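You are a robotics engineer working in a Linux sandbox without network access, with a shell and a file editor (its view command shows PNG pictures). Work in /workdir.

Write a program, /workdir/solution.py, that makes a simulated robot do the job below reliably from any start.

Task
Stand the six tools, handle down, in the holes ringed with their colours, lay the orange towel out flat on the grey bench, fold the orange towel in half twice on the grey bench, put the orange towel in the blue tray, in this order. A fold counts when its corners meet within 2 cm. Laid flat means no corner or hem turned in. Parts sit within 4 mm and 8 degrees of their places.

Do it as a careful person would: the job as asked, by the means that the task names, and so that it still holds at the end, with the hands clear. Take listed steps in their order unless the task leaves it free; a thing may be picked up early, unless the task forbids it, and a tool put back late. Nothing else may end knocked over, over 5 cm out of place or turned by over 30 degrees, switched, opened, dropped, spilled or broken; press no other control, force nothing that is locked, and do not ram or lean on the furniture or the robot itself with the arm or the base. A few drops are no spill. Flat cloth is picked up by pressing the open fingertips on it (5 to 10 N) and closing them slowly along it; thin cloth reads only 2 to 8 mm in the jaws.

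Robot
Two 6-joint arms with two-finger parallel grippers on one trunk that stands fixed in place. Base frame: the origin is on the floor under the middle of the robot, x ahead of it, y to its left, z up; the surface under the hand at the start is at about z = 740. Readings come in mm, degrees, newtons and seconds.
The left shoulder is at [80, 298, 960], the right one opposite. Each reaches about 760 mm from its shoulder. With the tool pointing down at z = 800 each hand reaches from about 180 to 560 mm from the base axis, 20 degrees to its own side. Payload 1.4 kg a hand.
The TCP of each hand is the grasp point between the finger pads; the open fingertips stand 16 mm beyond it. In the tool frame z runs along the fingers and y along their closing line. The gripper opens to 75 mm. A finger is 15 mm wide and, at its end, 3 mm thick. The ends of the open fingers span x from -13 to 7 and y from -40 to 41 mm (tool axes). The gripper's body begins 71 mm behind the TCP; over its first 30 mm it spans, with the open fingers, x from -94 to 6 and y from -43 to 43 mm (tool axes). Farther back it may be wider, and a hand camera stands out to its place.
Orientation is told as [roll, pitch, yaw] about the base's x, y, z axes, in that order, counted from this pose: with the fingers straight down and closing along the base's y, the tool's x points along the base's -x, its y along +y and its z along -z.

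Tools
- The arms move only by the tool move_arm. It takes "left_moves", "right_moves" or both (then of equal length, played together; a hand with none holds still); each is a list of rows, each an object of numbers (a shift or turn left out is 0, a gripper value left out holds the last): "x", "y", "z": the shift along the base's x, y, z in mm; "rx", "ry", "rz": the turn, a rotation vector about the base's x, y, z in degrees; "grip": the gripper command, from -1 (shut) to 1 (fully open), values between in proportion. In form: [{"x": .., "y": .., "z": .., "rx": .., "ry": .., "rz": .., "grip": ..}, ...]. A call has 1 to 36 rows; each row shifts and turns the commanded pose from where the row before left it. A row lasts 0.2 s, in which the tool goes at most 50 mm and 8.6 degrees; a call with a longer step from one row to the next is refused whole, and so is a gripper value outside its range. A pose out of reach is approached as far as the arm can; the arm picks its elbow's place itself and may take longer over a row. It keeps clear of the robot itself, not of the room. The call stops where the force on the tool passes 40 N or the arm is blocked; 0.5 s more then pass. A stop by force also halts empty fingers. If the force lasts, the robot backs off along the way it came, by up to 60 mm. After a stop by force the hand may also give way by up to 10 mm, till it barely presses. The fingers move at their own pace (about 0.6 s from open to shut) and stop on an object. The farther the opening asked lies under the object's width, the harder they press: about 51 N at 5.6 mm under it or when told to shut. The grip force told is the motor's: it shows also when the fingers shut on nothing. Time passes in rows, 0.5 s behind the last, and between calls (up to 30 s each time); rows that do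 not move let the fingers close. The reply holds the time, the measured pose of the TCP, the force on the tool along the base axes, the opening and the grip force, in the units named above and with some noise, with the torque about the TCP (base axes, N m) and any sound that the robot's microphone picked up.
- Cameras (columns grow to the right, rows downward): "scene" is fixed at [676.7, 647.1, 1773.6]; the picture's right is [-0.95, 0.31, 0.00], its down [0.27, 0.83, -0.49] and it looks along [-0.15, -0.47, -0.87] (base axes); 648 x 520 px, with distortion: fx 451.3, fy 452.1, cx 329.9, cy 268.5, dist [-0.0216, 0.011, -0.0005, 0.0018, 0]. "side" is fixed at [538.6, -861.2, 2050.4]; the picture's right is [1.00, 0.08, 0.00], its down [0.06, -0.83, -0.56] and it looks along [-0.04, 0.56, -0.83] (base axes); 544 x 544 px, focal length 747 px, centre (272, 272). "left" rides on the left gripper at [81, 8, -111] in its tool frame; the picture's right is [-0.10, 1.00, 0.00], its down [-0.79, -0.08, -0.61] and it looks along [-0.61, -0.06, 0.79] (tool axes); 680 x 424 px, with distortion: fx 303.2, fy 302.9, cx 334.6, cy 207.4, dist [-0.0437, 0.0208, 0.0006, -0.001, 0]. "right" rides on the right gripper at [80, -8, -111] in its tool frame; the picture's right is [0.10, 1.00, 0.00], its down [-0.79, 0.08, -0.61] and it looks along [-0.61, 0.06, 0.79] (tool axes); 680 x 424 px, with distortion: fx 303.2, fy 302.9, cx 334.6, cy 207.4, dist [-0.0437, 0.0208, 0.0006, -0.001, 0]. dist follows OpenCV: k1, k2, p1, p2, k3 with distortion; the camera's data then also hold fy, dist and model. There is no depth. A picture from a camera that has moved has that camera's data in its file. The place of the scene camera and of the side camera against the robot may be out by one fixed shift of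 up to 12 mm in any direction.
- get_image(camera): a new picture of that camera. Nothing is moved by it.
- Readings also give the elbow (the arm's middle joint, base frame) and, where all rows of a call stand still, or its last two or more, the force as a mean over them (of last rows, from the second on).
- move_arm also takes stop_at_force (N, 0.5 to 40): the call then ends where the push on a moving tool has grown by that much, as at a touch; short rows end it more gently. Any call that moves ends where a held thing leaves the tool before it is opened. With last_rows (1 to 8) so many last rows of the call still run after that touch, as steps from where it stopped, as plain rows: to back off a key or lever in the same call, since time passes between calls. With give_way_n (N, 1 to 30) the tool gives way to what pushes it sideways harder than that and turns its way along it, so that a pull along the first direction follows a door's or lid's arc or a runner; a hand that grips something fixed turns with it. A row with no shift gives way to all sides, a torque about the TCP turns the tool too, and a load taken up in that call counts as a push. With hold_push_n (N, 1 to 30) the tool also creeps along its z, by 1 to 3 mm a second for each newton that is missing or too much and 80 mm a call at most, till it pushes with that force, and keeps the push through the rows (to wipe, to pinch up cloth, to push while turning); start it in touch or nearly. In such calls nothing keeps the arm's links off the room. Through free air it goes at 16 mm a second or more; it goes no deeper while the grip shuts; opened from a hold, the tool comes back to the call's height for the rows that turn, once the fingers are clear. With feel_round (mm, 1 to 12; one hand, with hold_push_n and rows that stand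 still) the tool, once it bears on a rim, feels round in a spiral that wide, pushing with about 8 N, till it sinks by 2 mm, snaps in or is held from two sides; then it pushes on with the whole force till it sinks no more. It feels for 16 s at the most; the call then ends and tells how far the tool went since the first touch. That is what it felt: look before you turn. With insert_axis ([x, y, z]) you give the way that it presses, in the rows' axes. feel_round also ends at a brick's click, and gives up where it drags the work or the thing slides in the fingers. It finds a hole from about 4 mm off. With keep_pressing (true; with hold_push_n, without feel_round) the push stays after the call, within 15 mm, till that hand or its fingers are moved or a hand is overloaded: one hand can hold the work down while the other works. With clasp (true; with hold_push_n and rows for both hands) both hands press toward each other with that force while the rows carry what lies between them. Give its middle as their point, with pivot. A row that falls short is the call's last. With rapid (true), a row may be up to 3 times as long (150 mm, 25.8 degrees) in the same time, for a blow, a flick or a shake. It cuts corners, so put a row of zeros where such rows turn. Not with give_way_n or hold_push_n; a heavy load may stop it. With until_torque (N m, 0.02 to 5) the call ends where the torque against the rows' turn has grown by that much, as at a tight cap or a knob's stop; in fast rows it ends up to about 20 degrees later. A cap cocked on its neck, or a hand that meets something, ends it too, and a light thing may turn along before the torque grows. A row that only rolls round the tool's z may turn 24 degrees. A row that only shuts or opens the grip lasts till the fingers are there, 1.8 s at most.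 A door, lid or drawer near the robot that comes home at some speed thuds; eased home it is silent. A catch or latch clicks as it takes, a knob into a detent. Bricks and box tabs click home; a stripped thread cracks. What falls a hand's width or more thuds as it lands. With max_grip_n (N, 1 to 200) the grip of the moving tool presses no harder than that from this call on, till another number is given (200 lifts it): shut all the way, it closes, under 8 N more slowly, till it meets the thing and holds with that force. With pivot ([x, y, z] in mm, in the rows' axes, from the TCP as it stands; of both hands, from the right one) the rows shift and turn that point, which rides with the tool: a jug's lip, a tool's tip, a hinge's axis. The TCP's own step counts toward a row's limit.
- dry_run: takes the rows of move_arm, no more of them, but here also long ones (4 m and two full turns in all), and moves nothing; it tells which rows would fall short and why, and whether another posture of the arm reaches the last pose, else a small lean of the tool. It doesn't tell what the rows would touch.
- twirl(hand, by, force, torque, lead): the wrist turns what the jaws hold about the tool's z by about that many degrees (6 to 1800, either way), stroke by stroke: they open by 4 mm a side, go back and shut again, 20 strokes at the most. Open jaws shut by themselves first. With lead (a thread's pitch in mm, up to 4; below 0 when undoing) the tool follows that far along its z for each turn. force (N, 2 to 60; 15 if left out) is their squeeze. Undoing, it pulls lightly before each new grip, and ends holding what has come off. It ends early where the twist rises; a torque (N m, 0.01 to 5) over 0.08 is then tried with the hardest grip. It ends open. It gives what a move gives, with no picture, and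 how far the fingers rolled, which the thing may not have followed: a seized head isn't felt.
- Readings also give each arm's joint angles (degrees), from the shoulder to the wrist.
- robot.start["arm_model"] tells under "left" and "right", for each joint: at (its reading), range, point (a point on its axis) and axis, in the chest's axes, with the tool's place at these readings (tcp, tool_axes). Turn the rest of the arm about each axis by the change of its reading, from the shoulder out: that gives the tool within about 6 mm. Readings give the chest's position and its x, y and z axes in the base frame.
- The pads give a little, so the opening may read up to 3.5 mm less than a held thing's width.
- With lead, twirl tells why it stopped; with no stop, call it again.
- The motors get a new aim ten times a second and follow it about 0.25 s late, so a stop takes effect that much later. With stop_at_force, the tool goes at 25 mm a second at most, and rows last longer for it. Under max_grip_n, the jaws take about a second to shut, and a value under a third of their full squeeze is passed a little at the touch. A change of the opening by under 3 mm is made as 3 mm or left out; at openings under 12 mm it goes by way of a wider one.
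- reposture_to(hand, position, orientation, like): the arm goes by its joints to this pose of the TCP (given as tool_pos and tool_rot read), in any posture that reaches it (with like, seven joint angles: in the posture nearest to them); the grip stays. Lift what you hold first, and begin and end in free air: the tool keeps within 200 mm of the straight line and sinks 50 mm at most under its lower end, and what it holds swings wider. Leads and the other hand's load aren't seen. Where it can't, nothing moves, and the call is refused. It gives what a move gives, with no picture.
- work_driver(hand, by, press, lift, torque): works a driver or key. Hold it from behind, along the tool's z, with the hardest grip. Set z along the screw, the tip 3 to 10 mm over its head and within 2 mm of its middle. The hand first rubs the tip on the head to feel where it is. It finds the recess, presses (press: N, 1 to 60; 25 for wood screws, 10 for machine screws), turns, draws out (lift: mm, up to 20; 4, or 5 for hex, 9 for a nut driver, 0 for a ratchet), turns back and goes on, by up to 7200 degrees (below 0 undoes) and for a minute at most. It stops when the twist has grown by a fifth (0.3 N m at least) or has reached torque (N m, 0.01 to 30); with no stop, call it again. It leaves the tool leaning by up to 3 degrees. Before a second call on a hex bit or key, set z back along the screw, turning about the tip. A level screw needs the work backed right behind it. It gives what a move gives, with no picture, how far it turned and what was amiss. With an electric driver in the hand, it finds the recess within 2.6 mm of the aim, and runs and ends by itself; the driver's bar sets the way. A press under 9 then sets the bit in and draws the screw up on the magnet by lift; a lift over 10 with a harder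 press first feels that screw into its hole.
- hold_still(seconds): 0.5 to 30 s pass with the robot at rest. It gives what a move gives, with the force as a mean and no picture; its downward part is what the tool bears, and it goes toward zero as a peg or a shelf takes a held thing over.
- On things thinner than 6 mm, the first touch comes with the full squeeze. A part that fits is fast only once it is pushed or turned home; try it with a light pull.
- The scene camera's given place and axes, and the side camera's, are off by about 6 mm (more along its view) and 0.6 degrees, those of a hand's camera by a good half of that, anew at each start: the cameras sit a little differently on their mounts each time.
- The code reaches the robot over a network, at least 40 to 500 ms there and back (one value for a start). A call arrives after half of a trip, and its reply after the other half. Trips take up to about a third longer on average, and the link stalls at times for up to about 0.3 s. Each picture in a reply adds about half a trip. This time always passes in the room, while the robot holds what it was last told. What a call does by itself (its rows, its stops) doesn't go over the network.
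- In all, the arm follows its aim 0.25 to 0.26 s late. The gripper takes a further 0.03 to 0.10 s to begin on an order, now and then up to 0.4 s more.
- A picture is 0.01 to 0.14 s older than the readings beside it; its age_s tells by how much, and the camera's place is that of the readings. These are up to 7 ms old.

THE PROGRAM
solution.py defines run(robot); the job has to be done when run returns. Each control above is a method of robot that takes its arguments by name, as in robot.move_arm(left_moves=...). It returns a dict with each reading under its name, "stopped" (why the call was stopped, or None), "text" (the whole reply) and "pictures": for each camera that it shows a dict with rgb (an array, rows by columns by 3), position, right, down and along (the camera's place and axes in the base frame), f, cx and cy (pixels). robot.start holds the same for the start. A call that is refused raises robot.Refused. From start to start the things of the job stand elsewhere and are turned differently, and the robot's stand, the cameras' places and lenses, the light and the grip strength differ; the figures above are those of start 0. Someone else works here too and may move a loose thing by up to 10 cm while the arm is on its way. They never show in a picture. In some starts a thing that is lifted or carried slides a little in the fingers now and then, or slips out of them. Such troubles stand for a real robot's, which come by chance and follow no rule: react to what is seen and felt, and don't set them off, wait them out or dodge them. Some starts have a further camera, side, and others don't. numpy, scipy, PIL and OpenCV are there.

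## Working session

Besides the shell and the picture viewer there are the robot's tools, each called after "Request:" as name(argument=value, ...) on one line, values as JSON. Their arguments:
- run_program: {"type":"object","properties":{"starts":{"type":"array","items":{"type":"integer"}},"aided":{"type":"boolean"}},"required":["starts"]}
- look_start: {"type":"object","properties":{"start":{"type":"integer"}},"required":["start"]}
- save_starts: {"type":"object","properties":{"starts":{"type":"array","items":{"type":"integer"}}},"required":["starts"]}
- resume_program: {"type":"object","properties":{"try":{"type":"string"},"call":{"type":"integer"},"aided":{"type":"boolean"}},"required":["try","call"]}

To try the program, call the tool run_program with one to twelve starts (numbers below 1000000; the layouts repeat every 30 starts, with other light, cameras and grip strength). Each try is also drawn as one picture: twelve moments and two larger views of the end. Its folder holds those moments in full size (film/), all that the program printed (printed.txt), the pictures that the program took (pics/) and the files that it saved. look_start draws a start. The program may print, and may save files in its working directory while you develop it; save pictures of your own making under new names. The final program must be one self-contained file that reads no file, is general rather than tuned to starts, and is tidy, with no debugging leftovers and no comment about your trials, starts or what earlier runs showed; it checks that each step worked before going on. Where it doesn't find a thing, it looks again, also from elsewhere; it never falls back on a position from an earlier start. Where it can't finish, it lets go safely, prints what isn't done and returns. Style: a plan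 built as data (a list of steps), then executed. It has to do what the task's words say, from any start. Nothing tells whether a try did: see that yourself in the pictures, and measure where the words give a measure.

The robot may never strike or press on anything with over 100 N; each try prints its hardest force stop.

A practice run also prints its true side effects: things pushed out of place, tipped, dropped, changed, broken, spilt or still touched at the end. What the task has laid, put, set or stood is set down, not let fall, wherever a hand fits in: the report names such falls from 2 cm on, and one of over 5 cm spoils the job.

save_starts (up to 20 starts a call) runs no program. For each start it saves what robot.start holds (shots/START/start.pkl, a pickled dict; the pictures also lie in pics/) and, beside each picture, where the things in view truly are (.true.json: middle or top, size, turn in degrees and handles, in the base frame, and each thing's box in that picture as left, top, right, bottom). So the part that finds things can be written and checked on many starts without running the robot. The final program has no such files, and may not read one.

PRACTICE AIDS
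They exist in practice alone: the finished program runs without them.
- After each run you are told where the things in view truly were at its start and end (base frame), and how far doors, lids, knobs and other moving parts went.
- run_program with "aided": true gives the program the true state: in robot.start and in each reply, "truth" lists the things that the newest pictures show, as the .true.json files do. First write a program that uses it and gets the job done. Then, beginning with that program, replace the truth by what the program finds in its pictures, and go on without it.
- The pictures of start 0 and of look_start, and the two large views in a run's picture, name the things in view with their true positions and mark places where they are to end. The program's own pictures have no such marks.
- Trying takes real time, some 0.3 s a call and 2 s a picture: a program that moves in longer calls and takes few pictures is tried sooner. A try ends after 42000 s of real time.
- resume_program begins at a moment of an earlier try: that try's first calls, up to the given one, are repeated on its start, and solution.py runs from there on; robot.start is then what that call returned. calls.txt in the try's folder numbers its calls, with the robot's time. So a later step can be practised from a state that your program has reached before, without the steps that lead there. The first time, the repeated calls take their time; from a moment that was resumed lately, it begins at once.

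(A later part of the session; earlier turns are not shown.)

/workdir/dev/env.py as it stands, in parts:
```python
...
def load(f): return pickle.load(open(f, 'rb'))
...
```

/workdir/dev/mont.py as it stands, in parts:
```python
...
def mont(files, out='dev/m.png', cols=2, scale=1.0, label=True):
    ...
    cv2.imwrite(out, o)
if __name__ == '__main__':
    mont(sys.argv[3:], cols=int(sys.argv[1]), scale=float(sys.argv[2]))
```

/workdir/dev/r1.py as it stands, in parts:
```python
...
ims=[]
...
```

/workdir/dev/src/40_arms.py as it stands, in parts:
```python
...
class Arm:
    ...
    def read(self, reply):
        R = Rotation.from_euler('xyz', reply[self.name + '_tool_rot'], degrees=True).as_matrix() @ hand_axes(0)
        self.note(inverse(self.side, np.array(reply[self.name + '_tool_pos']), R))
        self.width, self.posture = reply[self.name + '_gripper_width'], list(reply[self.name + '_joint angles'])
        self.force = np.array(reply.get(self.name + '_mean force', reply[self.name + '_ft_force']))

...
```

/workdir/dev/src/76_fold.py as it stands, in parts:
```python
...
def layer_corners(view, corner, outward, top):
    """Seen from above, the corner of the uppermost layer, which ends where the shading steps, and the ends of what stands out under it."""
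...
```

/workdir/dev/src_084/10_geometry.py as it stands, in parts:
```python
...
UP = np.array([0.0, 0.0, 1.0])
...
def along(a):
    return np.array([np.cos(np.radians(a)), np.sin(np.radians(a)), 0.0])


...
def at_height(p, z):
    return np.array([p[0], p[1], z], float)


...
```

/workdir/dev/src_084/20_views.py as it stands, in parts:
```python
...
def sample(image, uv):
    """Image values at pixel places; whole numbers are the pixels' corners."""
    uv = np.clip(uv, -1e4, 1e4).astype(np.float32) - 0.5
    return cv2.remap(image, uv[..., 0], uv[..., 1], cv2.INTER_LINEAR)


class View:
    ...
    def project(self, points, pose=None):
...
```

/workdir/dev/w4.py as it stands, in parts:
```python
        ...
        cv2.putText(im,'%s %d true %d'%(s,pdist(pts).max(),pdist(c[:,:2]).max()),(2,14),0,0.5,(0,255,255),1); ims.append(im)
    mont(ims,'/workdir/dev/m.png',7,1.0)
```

```bash
cd /workdir; cat dev/s2.py; python3 dev/s2.py 085
```

```text
import sys,re,glob,numpy as np,json
np.set_printoptions(precision=0,suppress=True,linewidth=200)
num=lambda s:np.array([float(x) for x in re.findall(r'-?\d+\.?\d*',s)])
I=lambda a:str(np.round(a).astype(int).tolist()).replace(' ','')
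for which in (1,2):
  print('FOLD',which)
  for run in sys.argv[1:]:
   for d in sorted(glob.glob(f'/workdir/runs/{run}_start*'),key=lambda d:int(d.split('start')[-1])):
    step=None; var=''
    for l in open(d+'/log.txt'):
        m=re.match(r'\s*([\d.]+) #(\d+)\s+(\S+)(.*)',l)
        if not m: continue
        t,n,key,rest=m.groups()
        if key=='STEP': step=1 if rest.endswith('in half') else 2 if rest.endswith('again') else None; got={}
        if key=='FOLDVAR': var=rest
        if step!=which: continue
        if key in('held','down'): h,c=rest.split('|'); got[key]=num(h),np.array(json.loads(c))
        if key in('DONE','NOT') and 'down' in got:
            C=np.array(json.loads(rest.split('| ')[-1])); h=got['held'][0]; v,D=got['down']
            tl=np.append(v[0:2]+v[2:4],0); tr=np.append(v[6:8]+v[8:10],0)
            s='%s %s %s held L%s %.1f R%s %.1f miss L%s R%s gap %d>%d'%(d.split('/')[-1].replace('_start',':'),var,key[0],I(h[:2]),h[3],I(h[4:6]),h[7],I(v[2:4]),I(v[8:10]),v[12],v[13])
            if which==1: s+=' | down A%s B%s | end A%s B%s'%(I(D[1]-[*D[0,:2],740]),I(D[3]-[*D[2,:2],740]),I(C[1]-[*C[0,:2],740]),I(C[3]-[*C[2,:2],740]))
            else: s+=' | down B2%s B1%s | end A2%s B2%s B1%s'%(I(D[3]-[*D[0,:2],740]),I(D[2]-[*D[0,:2],740]),I(C[1,:2]-C[0,:2]),I(C[3]-[*C[0,:2],740]),I(C[2]-[*C[0,:2],740]))
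            print(s)
FOLD 1
085:121  D held L[21,-26] 4.0 R[24,24] 3.8 miss L[-1,-1] R[-1,1] gap 236>248 | down A[-43,9,21] B[-41,30,43] | end A[1,9,9] B[1,19,10]
085:124  D held L[23,-21] 4.0 R[25,21] 3.1 miss L[0,-1] R[0,2] gap 244>255 | down A[-35,11,20] B[-33,41,47] | end A[1,10,14] B[9,14,6]
085:124  D held L[25,-24] 6.5 R[24,21] 4.3 miss L[-1,0] R[0,2] gap 242>252 | down A[-39,6,16] B[-41,27,43] | end A[1,6,18] B[20,18,3]
085:130  D held L[27,-25] 4.8 R[21,22] 7.7 miss L[0,-2] R[1,2] gap 233>250 | down A[-44,12,21] B[-34,33,40] | end A[14,-2,9] B[4,14,9]
085:130  D held L[24,-21] 4.3 R[19,26] 4.6 miss L[1,-2] R[2,1] gap 235>245 | down A[-37,6,18] B[-41,20,44] | end A[-45,10,15] B[-11,24,43]
085:131  D held L[19,-23] 6.1 R[16,19] 3.5 miss L[0,-2] R[0,2] gap 242>250 | down A[-38,8,29] B[-42,24,43] | end A[2,5,10] B[2,11,14]
085:131  D held L[20,-26] 4.1 R[21,24] 4.9 miss L[5,-4] R[2,2] gap 231>247 | down A[-23,-4,48] B[-43,18,21] | end A[5,5,20] B[1,14,21]
085:132  D held L[23,-21] 4.2 R[21,25] 4.2 miss L[1,-2] R[0,0] gap 238>245 | down A[-37,10,20] B[-52,40,41] | end A[-3,13,13] B[7,21,9]
085:132  D held L[22,-19] 5.1 R[23,20] 3.5 miss L[-1,0] R[1,1] gap 245>252 | down A[-41,9,14] B[-39,34,43] | end A[-5,8,16] B[-1,18,9]
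085:133  D held L[24,-26] 4.8 R[21,19] 4.1 miss L[0,-1] R[1,0] gap 239>252 | down A[-41,7,23] B[-42,16,25] | end A[-11,10,22] B[2,15,11]
085:134  D held L[19,-24] 4.1 R[22,17] 4.8 miss L[-1,0] R[1,1] gap 246>258 | down A[-37,4,17] B[-42,27,51] | end A[2,4,14] B[4,12,10]
085:134  D held L[20,-23] 6.7 R[19,21] 4.8 miss L[2,-2] R[0,0] gap 243>253 | down A[-40,6,22] B[-43,16,29] | end A[-18,8,24] B[2,14,12]
085:136  D held L[22,-22] 4.5 R[21,23] 3.5 miss L[1,-1] R[-2,0] gap 239>249 | down A[-35,-1,36] B[-34,25,36] | end A[2,9,8] B[-3,12,10]
085:186  D held L[25,-23] 3.0 R[24,20] 4.4 miss L[0,-1] R[2,2] gap 245>255 | down A[-40,-13,40] B[-41,22,37] | end A[-6,4,8] B[19,21,7]
085:186  D held L[22,-21] 4.1 R[21,21] 3.7 miss L[0,-1] R[-1,1] gap 243>254 | down A[-40,10,20] B[-41,38,47] | end A[0,9,12] B[12,15,3]
085:189  D held L[20,-21] 4.2 R[22,21] 4.2 miss L[3,-3] R[5,2] gap 246>260 | down A[-39,6,20] B[-40,23,37] | end A[0,7,13] B[3,10,10]
085:189  D held L[20,-27] 5.2 R[22,21] 3.8 miss L[0,-2] R[1,1] gap 241>254 | down A[-36,-5,38] B[-41,25,50] | end A[-3,1,9] B[1,11,9]
085:195  D held L[19,-23] 4.3 R[26,22] 4.3 miss L[1,-2] R[1,2] gap 241>255 | down A[-40,5,20] B[-35,18,21] | end A[-1,9,17] B[11,20,21]
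085:199  D held L[21,-20] 6.2 R[22,24] 5.0 miss L[1,-2] R[0,1] gap 236>255 | down A[-42,9,17] B[-43,24,49] | end A[-5,12,12] B[8,16,6]
FOLD 2
085:121  D held L[44,-29] 8.2 R[40,23] 7.0 miss L[-1,-1] R[0,0] gap 147>155 | down B2[-20,8,53] B1[-25,5,42] | end A2[12,0] B2[13,-4,15] B1[-6,0,23]
085:124  D held L[45,-25] 10.8 R[38,25] 7.8 miss L[0,-1] R[-1,1] gap 139>147 | down B2[-29,1,62] B1[-38,5,31] | end A2[10,-3] B2[15,-5,19] B1[-1,-1,25]
085:124  D held L[46,-25] 8.7 R[40,25] 7.4 miss L[0,-1] R[0,1] gap 150>139 | down B2[-21,6,39] B1[-24,32,26] | end A2[8,-2] B2[7,-2,18] B1[-7,25,38]
085:130  D held L[49,-27] 8.9 R[40,27] 7.7 miss L[0,0] R[0,1] gap 137>141 | down B2[-43,0,62] B1[-52,-1,29] | end A2[1,-14] B2[5,-10,21] B1[-17,-10,24]
085:130  D held L[45,-26] 9.8 R[37,24] 7.9 miss L[0,0] R[1,2] gap 127>135 | down B2[-37,28,66] B1[-40,4,50] | end A2[9,51] B2[11,30,31] B1[-12,-8,18]
085:131  D held L[45,-27] 7.8 R[44,25] 7.0 miss L[-1,0] R[-1,1] gap 143>136 | down B2[-36,11,59] B1[-43,-6,38] | end A2[5,-1] B2[5,-10,14] B1[-14,-9,29]
085:131  D held L[42,-22] 11.0 R[42,25] 7.0 miss L[1,-1] R[-1,1] gap 143>151 | down B2[-34,3,58] B1[-45,1,29] | end A2[4,-2] B2[10,0,13] B1[-8,0,30]
085:132  D held L[43,-22] 10.9 R[43,24] 6.4 miss L[0,-2] R[-2,1] gap 140>148 | down B2[-25,7,50] B1[-29,7,37] | end A2[12,1] B2[14,-8,17] B1[1,-4,25]
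085:132  D held L[46,-28] 8.0 R[39,25] 7.0 miss L[-1,0] R[0,1] gap 148>152 | down B2[-28,3,57] B1[-39,-1,28] | end A2[9,4] B2[12,0,18] B1[-2,-5,25]
085:133  D held L[45,-25] 6.5 R[39,24] 7.5 miss L[0,-1] R[0,2] gap 143>151 | down B2[-17,5,54] B1[-27,12,28] | end A2[13,4] B2[21,2,18] B1[4,14,36]
085:134  D held L[41,-23] 11.3 R[39,21] 8.4 miss L[2,-2] R[1,2] gap 149>157 | down B2[-25,-1,65] B1[-34,-2,32] | end A2[6,-1] B2[32,7,15] B1[16,4,23]
085:134  D held L[40,-22] 12.5 R[36,21] 8.4 miss L[0,-2] R[2,3] gap 152>160 | down B2[-35,0,43] B1[-37,-5,33] | end A2[9,12] B2[11,1,27] B1[-3,-6,27]
085:136  D held L[44,-24] 10.9 R[38,24] 7.7 miss L[1,-1] R[0,2] gap 144>152 | down B2[-23,6,62] B1[-33,3,30] | end A2[8,-1] B2[29,1,15] B1[7,-1,31]
085:186  D held L[43,-24] 10.7 R[38,23] 6.3 miss L[1,-1] R[-1,2] gap 148>156 | down B2[-25,16,55] B1[-33,26,31] | end A2[6,6] B2[21,5,15] B1[1,24,42]
085:186  D held L[44,-24] 9.2 R[39,20] 7.0 miss L[2,-1] R[0,1] gap 142>150 | down B2[-30,-2,40] B1[-31,8,39] | end A2[8,-1] B2[23,-8,16] B1[8,0,24]
085:189  N held L[48,-33] 8.0 R[40,25] 7.3 miss L[0,0] R[2,0] gap 149>142 | down B2[-23,24,61] B1[-34,7,33] | end A2[4,-2] B2[24,3,18] B1[2,1,26]
085:189  D held L[46,-28] 8.8 R[38,23] 8.0 miss L[-2,0] R[1,2] gap 156>160 | down B2[-27,25,61] B1[-38,12,31] | end A2[0,2] B2[20,1,17] B1[0,3,27]
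085:195  D held L[41,-24] 9.2 R[38,22] 7.9 miss L[2,-1] R[0,1] gap 134>142 | down B2[-6,-17,60] B1[-39,0,29] | end A2[10,2] B2[19,-15,3] B1[9,-7,33]
085:199  D held L[46,-28] 8.5 R[39,20] 8.8 miss L[0,0] R[0,0] gap 130>138 | down B2[-35,-4,58] B1[-44,3,26] | end A2[12,4] B2[8,-8,23] B1[-6,-2,37]
```

```bash
cd /workdir; cat > dev/s4.py <<'E'
import sys, glob, re, json, numpy as np
from scipy.spatial.distance import pdist
np.set_printoptions(precision=0, suppress=True, linewidth=220)
def st(l): return np.array(json.loads(l[l.rindex('| ')+2:]))
def rz(a):
    a=np.radians(a); return np.array([[np.cos(a),-np.sin(a),0],[np.sin(a),np.cos(a),0],[0,0,1]])
for run in sys.argv[1:]:
  for f in sorted(glob.glob('runs/%s_start*/log.txt'%run)):
    L=open(f).read().split('\n'); out=None
    for l in L:
        if ' CARRY ' in l:
            w=l.split(); name,yaw=w[3],float(w[4]); s=st(l); q=((s-s[0])@rz(yaw))[1:]
            out='%s %s Q %s max %2.0f'%(f[14:17],name,' '.join('%3.0f,%3.0f,%2.0f'%tuple(r) for r in q),pdist(s[:,:2]).max())
        elif out and ' HELD ' in l: out+=' jaw %s lean %s'%tuple(l.split()[3:5])
        elif out and ' HUNG ' in l: out+=' hung %s'%l.split()[3]
        elif out and 'TRAY GAP' in l:
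            w=l.split(); s=st(l); q=((s-s[0])@rz(float(w[5])-90))[1:]
            print(out,' T %s max %2.0f est %s'%(' '.join('%3.0f,%3.0f,%2.0f'%tuple(r) for r in q),pdist(s[:,:2]).max(),w[4])); out=None
        elif out and 'NOT DONE' in l: print(out,'NOT DONE',l[-150:]); out=None
E
python3 dev/s4.py 085
```

```text
121 V4 Q  12,  1, 4  -6, -0,20  13, -3,12 max 19 jaw 12.8 lean 6 hung 12.4  T   5,  2, 5 -17,-17,14   6,-10,10 max 29 est 27.12
124 V2 Q  10, -2, 6  -1, -1,22  15, -4,16 max 16 jaw 11.5 lean 6 hung 11.2  T   7, -1, 5  -4, -1,21  10, -0,19 max 14 est 19.0
124 V4 Q   8, -0, 9 -12, 23,35   7, -0,15 max 31 jaw 10.5 lean 6 hung 9.9  T  11,-29, 0   2,-22,29  13,-34, 5 max 36 est 2.8
130 V2 Q   2,-14, 5 -16,-12,21   6, -9,18 max 22 jaw 11.5 lean 6 hung 11.0  T   3, 13, 4 -12,  2,24   7,  2,15 max 19 est 20.99
130 V4 Q  12, 50,11 -12, -7,15  13, 29,28 max 63 jaw 11.8 lean 6 hung 11.0  T   4, 47,17 -26,-16,-1   5, 15,14 max 69 est 36.79
131 V4 Q   5, -1, 6 -14, -8,26   4,-10,11 max 21 jaw 13.6 lean 6 hung 12.8  T   4,  4, 4 -22,-17,13  -1,-15, 3 max 33 est 21.43
131 V2 Q   4, -2, 5  -8,  0,27  10, -0,10 max 18 jaw 13.0 lean 6 hung 11.9  T   4, -3, 5  -2, -1,22  13,  0, 8 max 15 est 17.41
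132 V2 Q  12,  2, 4   1, -4,22  15, -6,14 max 16 jaw 9.9 lean 6 hung 9.3  T   5, -4, 5  -6,-15,22   2,-10,22 max 16 est 12.6
132 V4 Q   9,  4, 6  -2, -5,22  12,  0,15 max 15 jaw 12.2 lean 6 hung 11.8  T   6, -0, 5  -7,-11,19  10, -8,12 max 16 est 16.33
133 V2 Q  12,  6,10   2, 14,33  20,  5,15 max 21 jaw 10.5 lean 6 hung 10.2  T  14, -9,28   7, -1,45  25, -7,34 max 26 est 21.35
134 V4 Q   6, -2, 5  16,  2,20  33,  3,12 max 33 jaw 11.5 lean 6 hung 10.8  T   8,  2,14  27,  7,23  36,  3, 5 max 36 est 11.24
134 V2 Q  11, 10,11  -4, -5,24  11, -1,24 max 22 jaw 8.9 lean 6 hung 8.2  T  15,  4, 5 -13,-13,15  22, -9, 6 max 35 est 31.72
136 V2 Q   8, -1, 5   7, -1,28  29,  2,12 max 29 jaw 12.5 lean 6 hung 11.8  T   6,  0, 5  10, -0,24  26,  3,13 max 26 est 14.98
186 V4 Q   5,  7, 4  -3, 24,39  20,  9,12 max 28 jaw 12.9 lean 6 hung 12.6  T  10,  0, 1   7,  2,33  25,  3, 6 max 25 est 6.97
186 V2 Q   8, -1, 5   8,  0,21  23, -7,13 max 24 jaw 8.9 lean 6 hung 8.1  T  -3,-10, 5  -0, -9,19  12,-11,12 max 16 est 11.71
189 V4 Q  -0,  2, 6  -0,  3,24  20,  4,14 max 20 jaw 12.6 lean 6 hung 11.9  T   3, -1, 5   1, -7,20  19, -5,11 max 20 est 19.2
195 V4 Q  10,  1, 6   9, -7,30  18,-16, 0 max 24 jaw 9.2 lean 6 hung 8.9  T  12,  2, 4  14,-19,21  18,-15,-2 max 24 est 6.05
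199 V2 Q  11,  6, 4  -6, -3,33   9, -7,19 max 19 jaw 14.6 lean 6 hung 13.0  T   9,  3, 5  -8, -8,23   4,-11,13 max 20 est 23.21
```

```bash
cd /workdir; cat dev/mont.py; cat > dev/p1.py <<'E'
from env import *
import sys
def samples(kind):
    out=[]
    for f in sorted(glob.glob('/workdir/runs/085_start*/d*_peer.pkl')):
        views, corner, outward, floor, top, slants, stack = load(f)
        k = 'half' if top==754 else 'bench' if floor==740 else 'tray'
        if k==kind: out.append((f,views,corner,outward,floor,top,slants,stack))
    return out
if __name__=='__main__':
    S=samples(sys.argv[1]); a,b=int(sys.argv[2]),int(sys.argv[3]); ims=[]
    for f,views,corner,outward,floor,top,slants,stack in S[a:b]:
        pts=layer_corners(views[0],corner,outward,top)
        c=at_height(pts[2],(floor+top)/2)
        q=(stack-stack[0])@rz(outward-(-45))
        for i,v in enumerate(views):
            if v is None: ims.append(np.zeros((320,320,3),np.uint8)); continue
            uv=v.project(c); M=np.float32([[2,0,160-2*uv[0]],[0,2,160-2*uv[1]]])
            im=cv2.warpAffine(v.rgb,M,(320,320),flags=cv2.INTER_CUBIC)
            if i==0: cv2.putText(im,f.split('start')[1][:8],(3,12),0,.4,(255,255,255)); 
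            if i==1: cv2.putText(im,' '.join('%d,%d,%d'%tuple(r) for r in q[[1,3,2]]),(3,12),0,.42,(255,255,255))
            ims.append(im)
    mont(ims,'/workdir/dev/m.png',6 if sys.argv[1]=='bench' else 4,1)
E
cd dev; python3 p1.py bench 0 8
```

```text
import sys, cv2, numpy as np
def mont(files, out='dev/m.png', cols=2, scale=1.0, label=True):
    ims = []
    for f in files:
        im = cv2.imread(f) if isinstance(f, str) else f
        im = cv2.resize(im, None, fx=scale, fy=scale, interpolation=cv2.INTER_CUBIC if scale > 1 else cv2.INTER_AREA)
        if label and isinstance(f, str):
            cv2.putText(im, f.split('/')[-1][:-4], (4, 16), 0, 0.5, (0, 255, 255), 1)
        ims.append(im)
    H = max(i.shape[0] for i in ims); W = max(i.shape[1] for i in ims)
    rows = (len(ims) + cols - 1) // cols
    o = np.zeros((rows * H, cols * W, 3), np.uint8)
    for k, i in enumerate(ims):
        o[k // cols * H:k // cols * H + i.shape[0], k % cols * W:k % cols * W + i.shape[1]] = i
    cv2.imwrite(out, o)
if __name__ == '__main__':
    mont(sys.argv[3:], cols=int(sys.argv[1]), scale=float(sys.argv[2]))
```

View /workdir/dev/m.png

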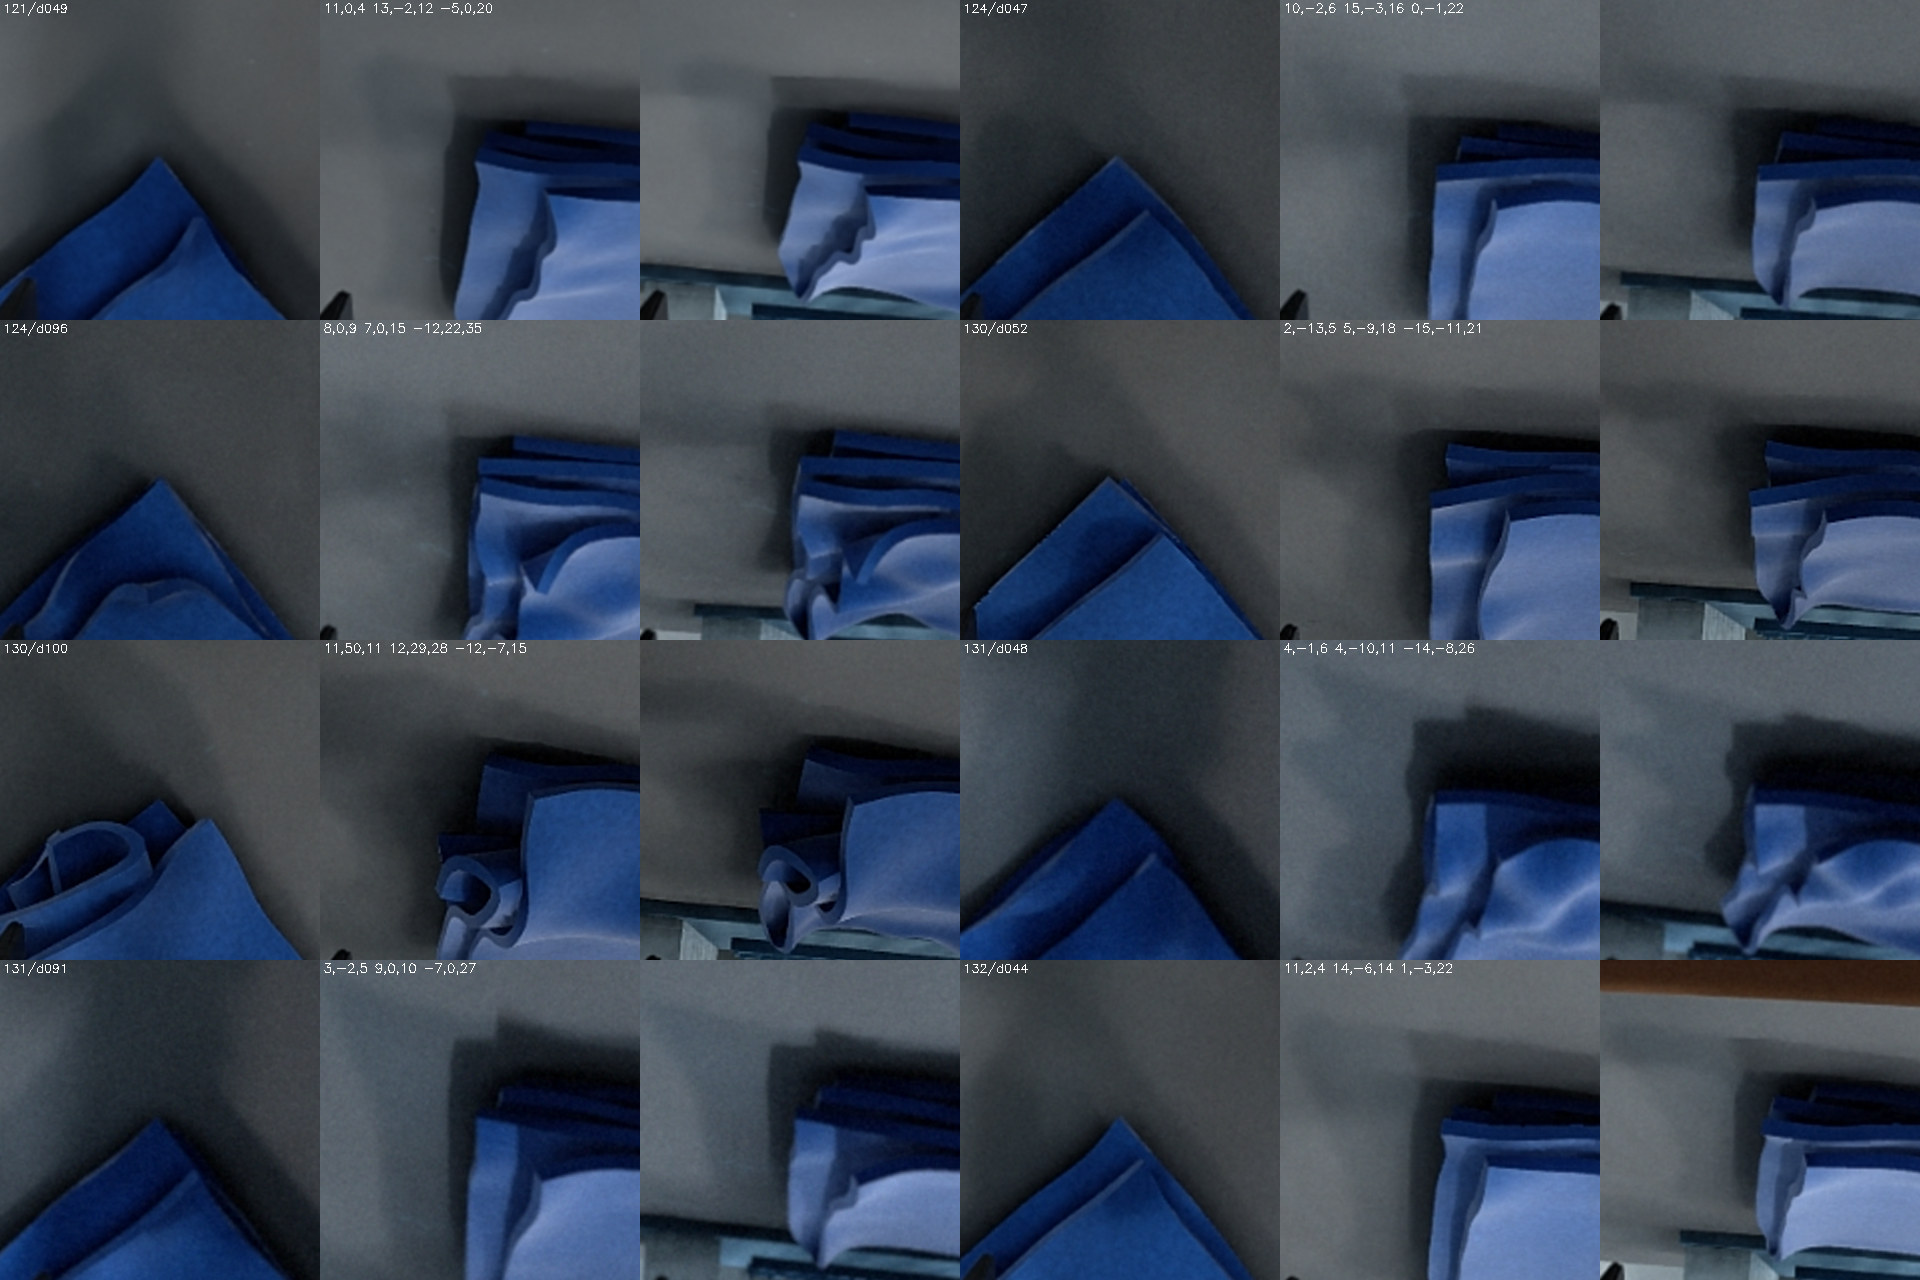

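```bash
cd /workdir; cat > dev/p2.py <<'E'
from p1 import *
def side_plane(view, c, normal):
    "picture laid on the upright plane through c that faces along -normal; columns run along normal+90"
    s=np.arange(-50,40,0.25); z=np.arange(45,-20,-0.25)
    P=c+s[None,:,None]*along(normal-90)+z[:,None,None]*UP
    return P
S=samples(sys.argv[1]); a,b=int(sys.argv[2]),int(sys.argv[3]); ims=[]
for f,views,corner,outward,floor,top,slants,stack in S[a:b]:
    pts=layer_corners(views[0],corner,outward,top)
    q=(stack-stack[0])@rz(outward-(-45))
    for v,(sa,dip) in zip(views[1:],slants):
        if v is None: ims.append(np.zeros((260,360,3),np.uint8)); continue
        P=side_plane(v,at_height(pts[2],floor),outward+sa)
        rgb=sample(v.rgb.astype(np.float32),v.project(P))
        g=cv2.GaussianBlur(rgb,(0,0),2); warmth=(g[...,0]-g[...,2])/(g.sum(2)+15)
        im=np.clip(255*(rgb/200)**0.5,0,255).astype(np.uint8)[...,::-1].copy()
        m=sample(v.towel.astype(np.float32),v.project(P))>0.5
        cs=cv2.findContours(m.astype(np.uint8),cv2.RETR_EXTERNAL,cv2.CHAIN_APPROX_NONE)[0]; cv2.drawContours(im,cs,-1,(0,255,0),1)
        cv2.putText(im,f.split('start')[1][:8]+' '+' '.join('%d,%d,%d'%tuple(r) for r in q[[1,3,2]]),(3,250),0,.42,(255,255,255))
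        ims.append(im)
mont(ims,'/workdir/dev/m.png',int(sys.argv[4]),1)
E
cd dev; python3 p2.py bench 0 12 4
```

```text
(no output)
```

View /workdir/dev/m.png

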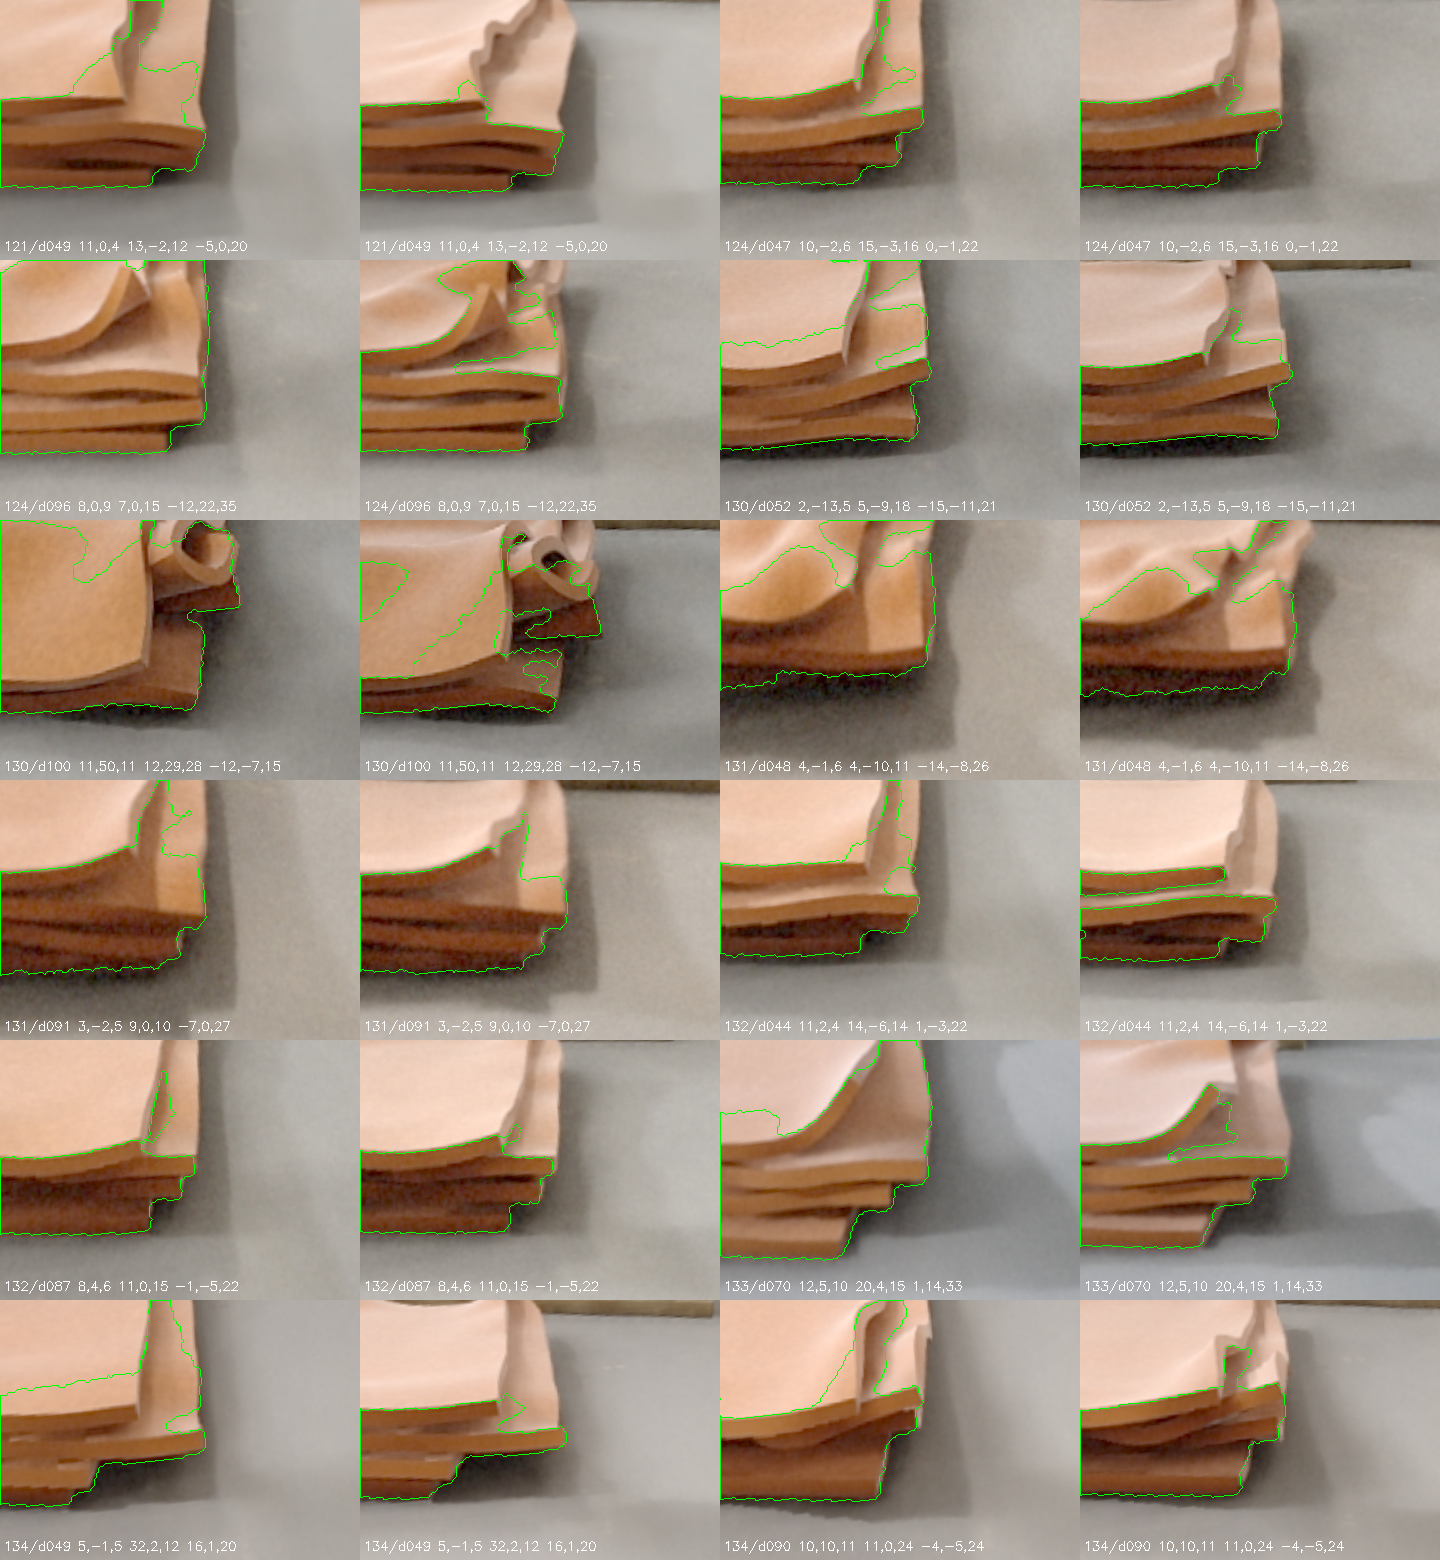

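```bash
cd /workdir; cat > dev/p3.py <<'E'
from p1 import *
S=samples('tray'); a,b=int(sys.argv[1]),int(sys.argv[2]); ims=[]
for f,views,corner,outward,floor,top,slants,stack in S[a:b]:
    pts=layer_corners(views[0],corner,outward,top)
    q=(stack-stack[0])@rz(outward-(-45))
    def gam(rgb): return np.clip(255*(rgb/200)**0.6,0,255).astype(np.uint8)[...,::-1].copy()
    s=np.arange(-50,25,0.33); P=at_height(pts[2],top)+s[None,:,None]*along(outward+45)+s[:,None,None]*along(outward-45)
    im=gam(sample(views[0].rgb.astype(np.float32),views[0].project(P)))
    for k,p in enumerate(pts):
        d=at_height(p-pts[2],0); cv2.circle(im,(int((d@along(outward+45)+50)/.33),int((d@along(outward-45)+50)/.33)),3,(255,0,0) if k==0 else (0,255,0),1)
    cv2.putText(im,f.split('start')[1][:8]+' x %d'%corner[0],(3,12),0,.42,(0,0,0)); cv2.putText(im,' '.join('%d,%d,%d'%tuple(r) for r in q[[1,3,2]]),(3,220),0,.42,(255,255,255))
    ims.append(im)
    for v,(sa,dip) in zip(views[1:],slants):
        if v is None: ims.append(np.zeros((228,228,3),np.uint8)); continue
        z=np.arange(55,-20,-0.33); s=np.arange(-45,30,0.33)
        P=at_height(pts[2],floor)+s[None,:,None]*along(outward+sa-90)+z[:,None,None]*UP
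        im=gam(sample(v.rgb.astype(np.float32),v.project(P)))
        m=sample(v.towel.astype(np.float32),v.project(P))>0.5
        cs=cv2.findContours(m.astype(np.uint8),cv2.RETR_EXTERNAL,cv2.CHAIN_APPROX_NONE)[0]; cv2.drawContours(im,cs,-1,(0,255,0),1)
        ims.append(im)
mont(ims,'/workdir/dev/m.png',8,1)
E
cd dev; python3 p3.py 0 18
```

```text
(no output)
```

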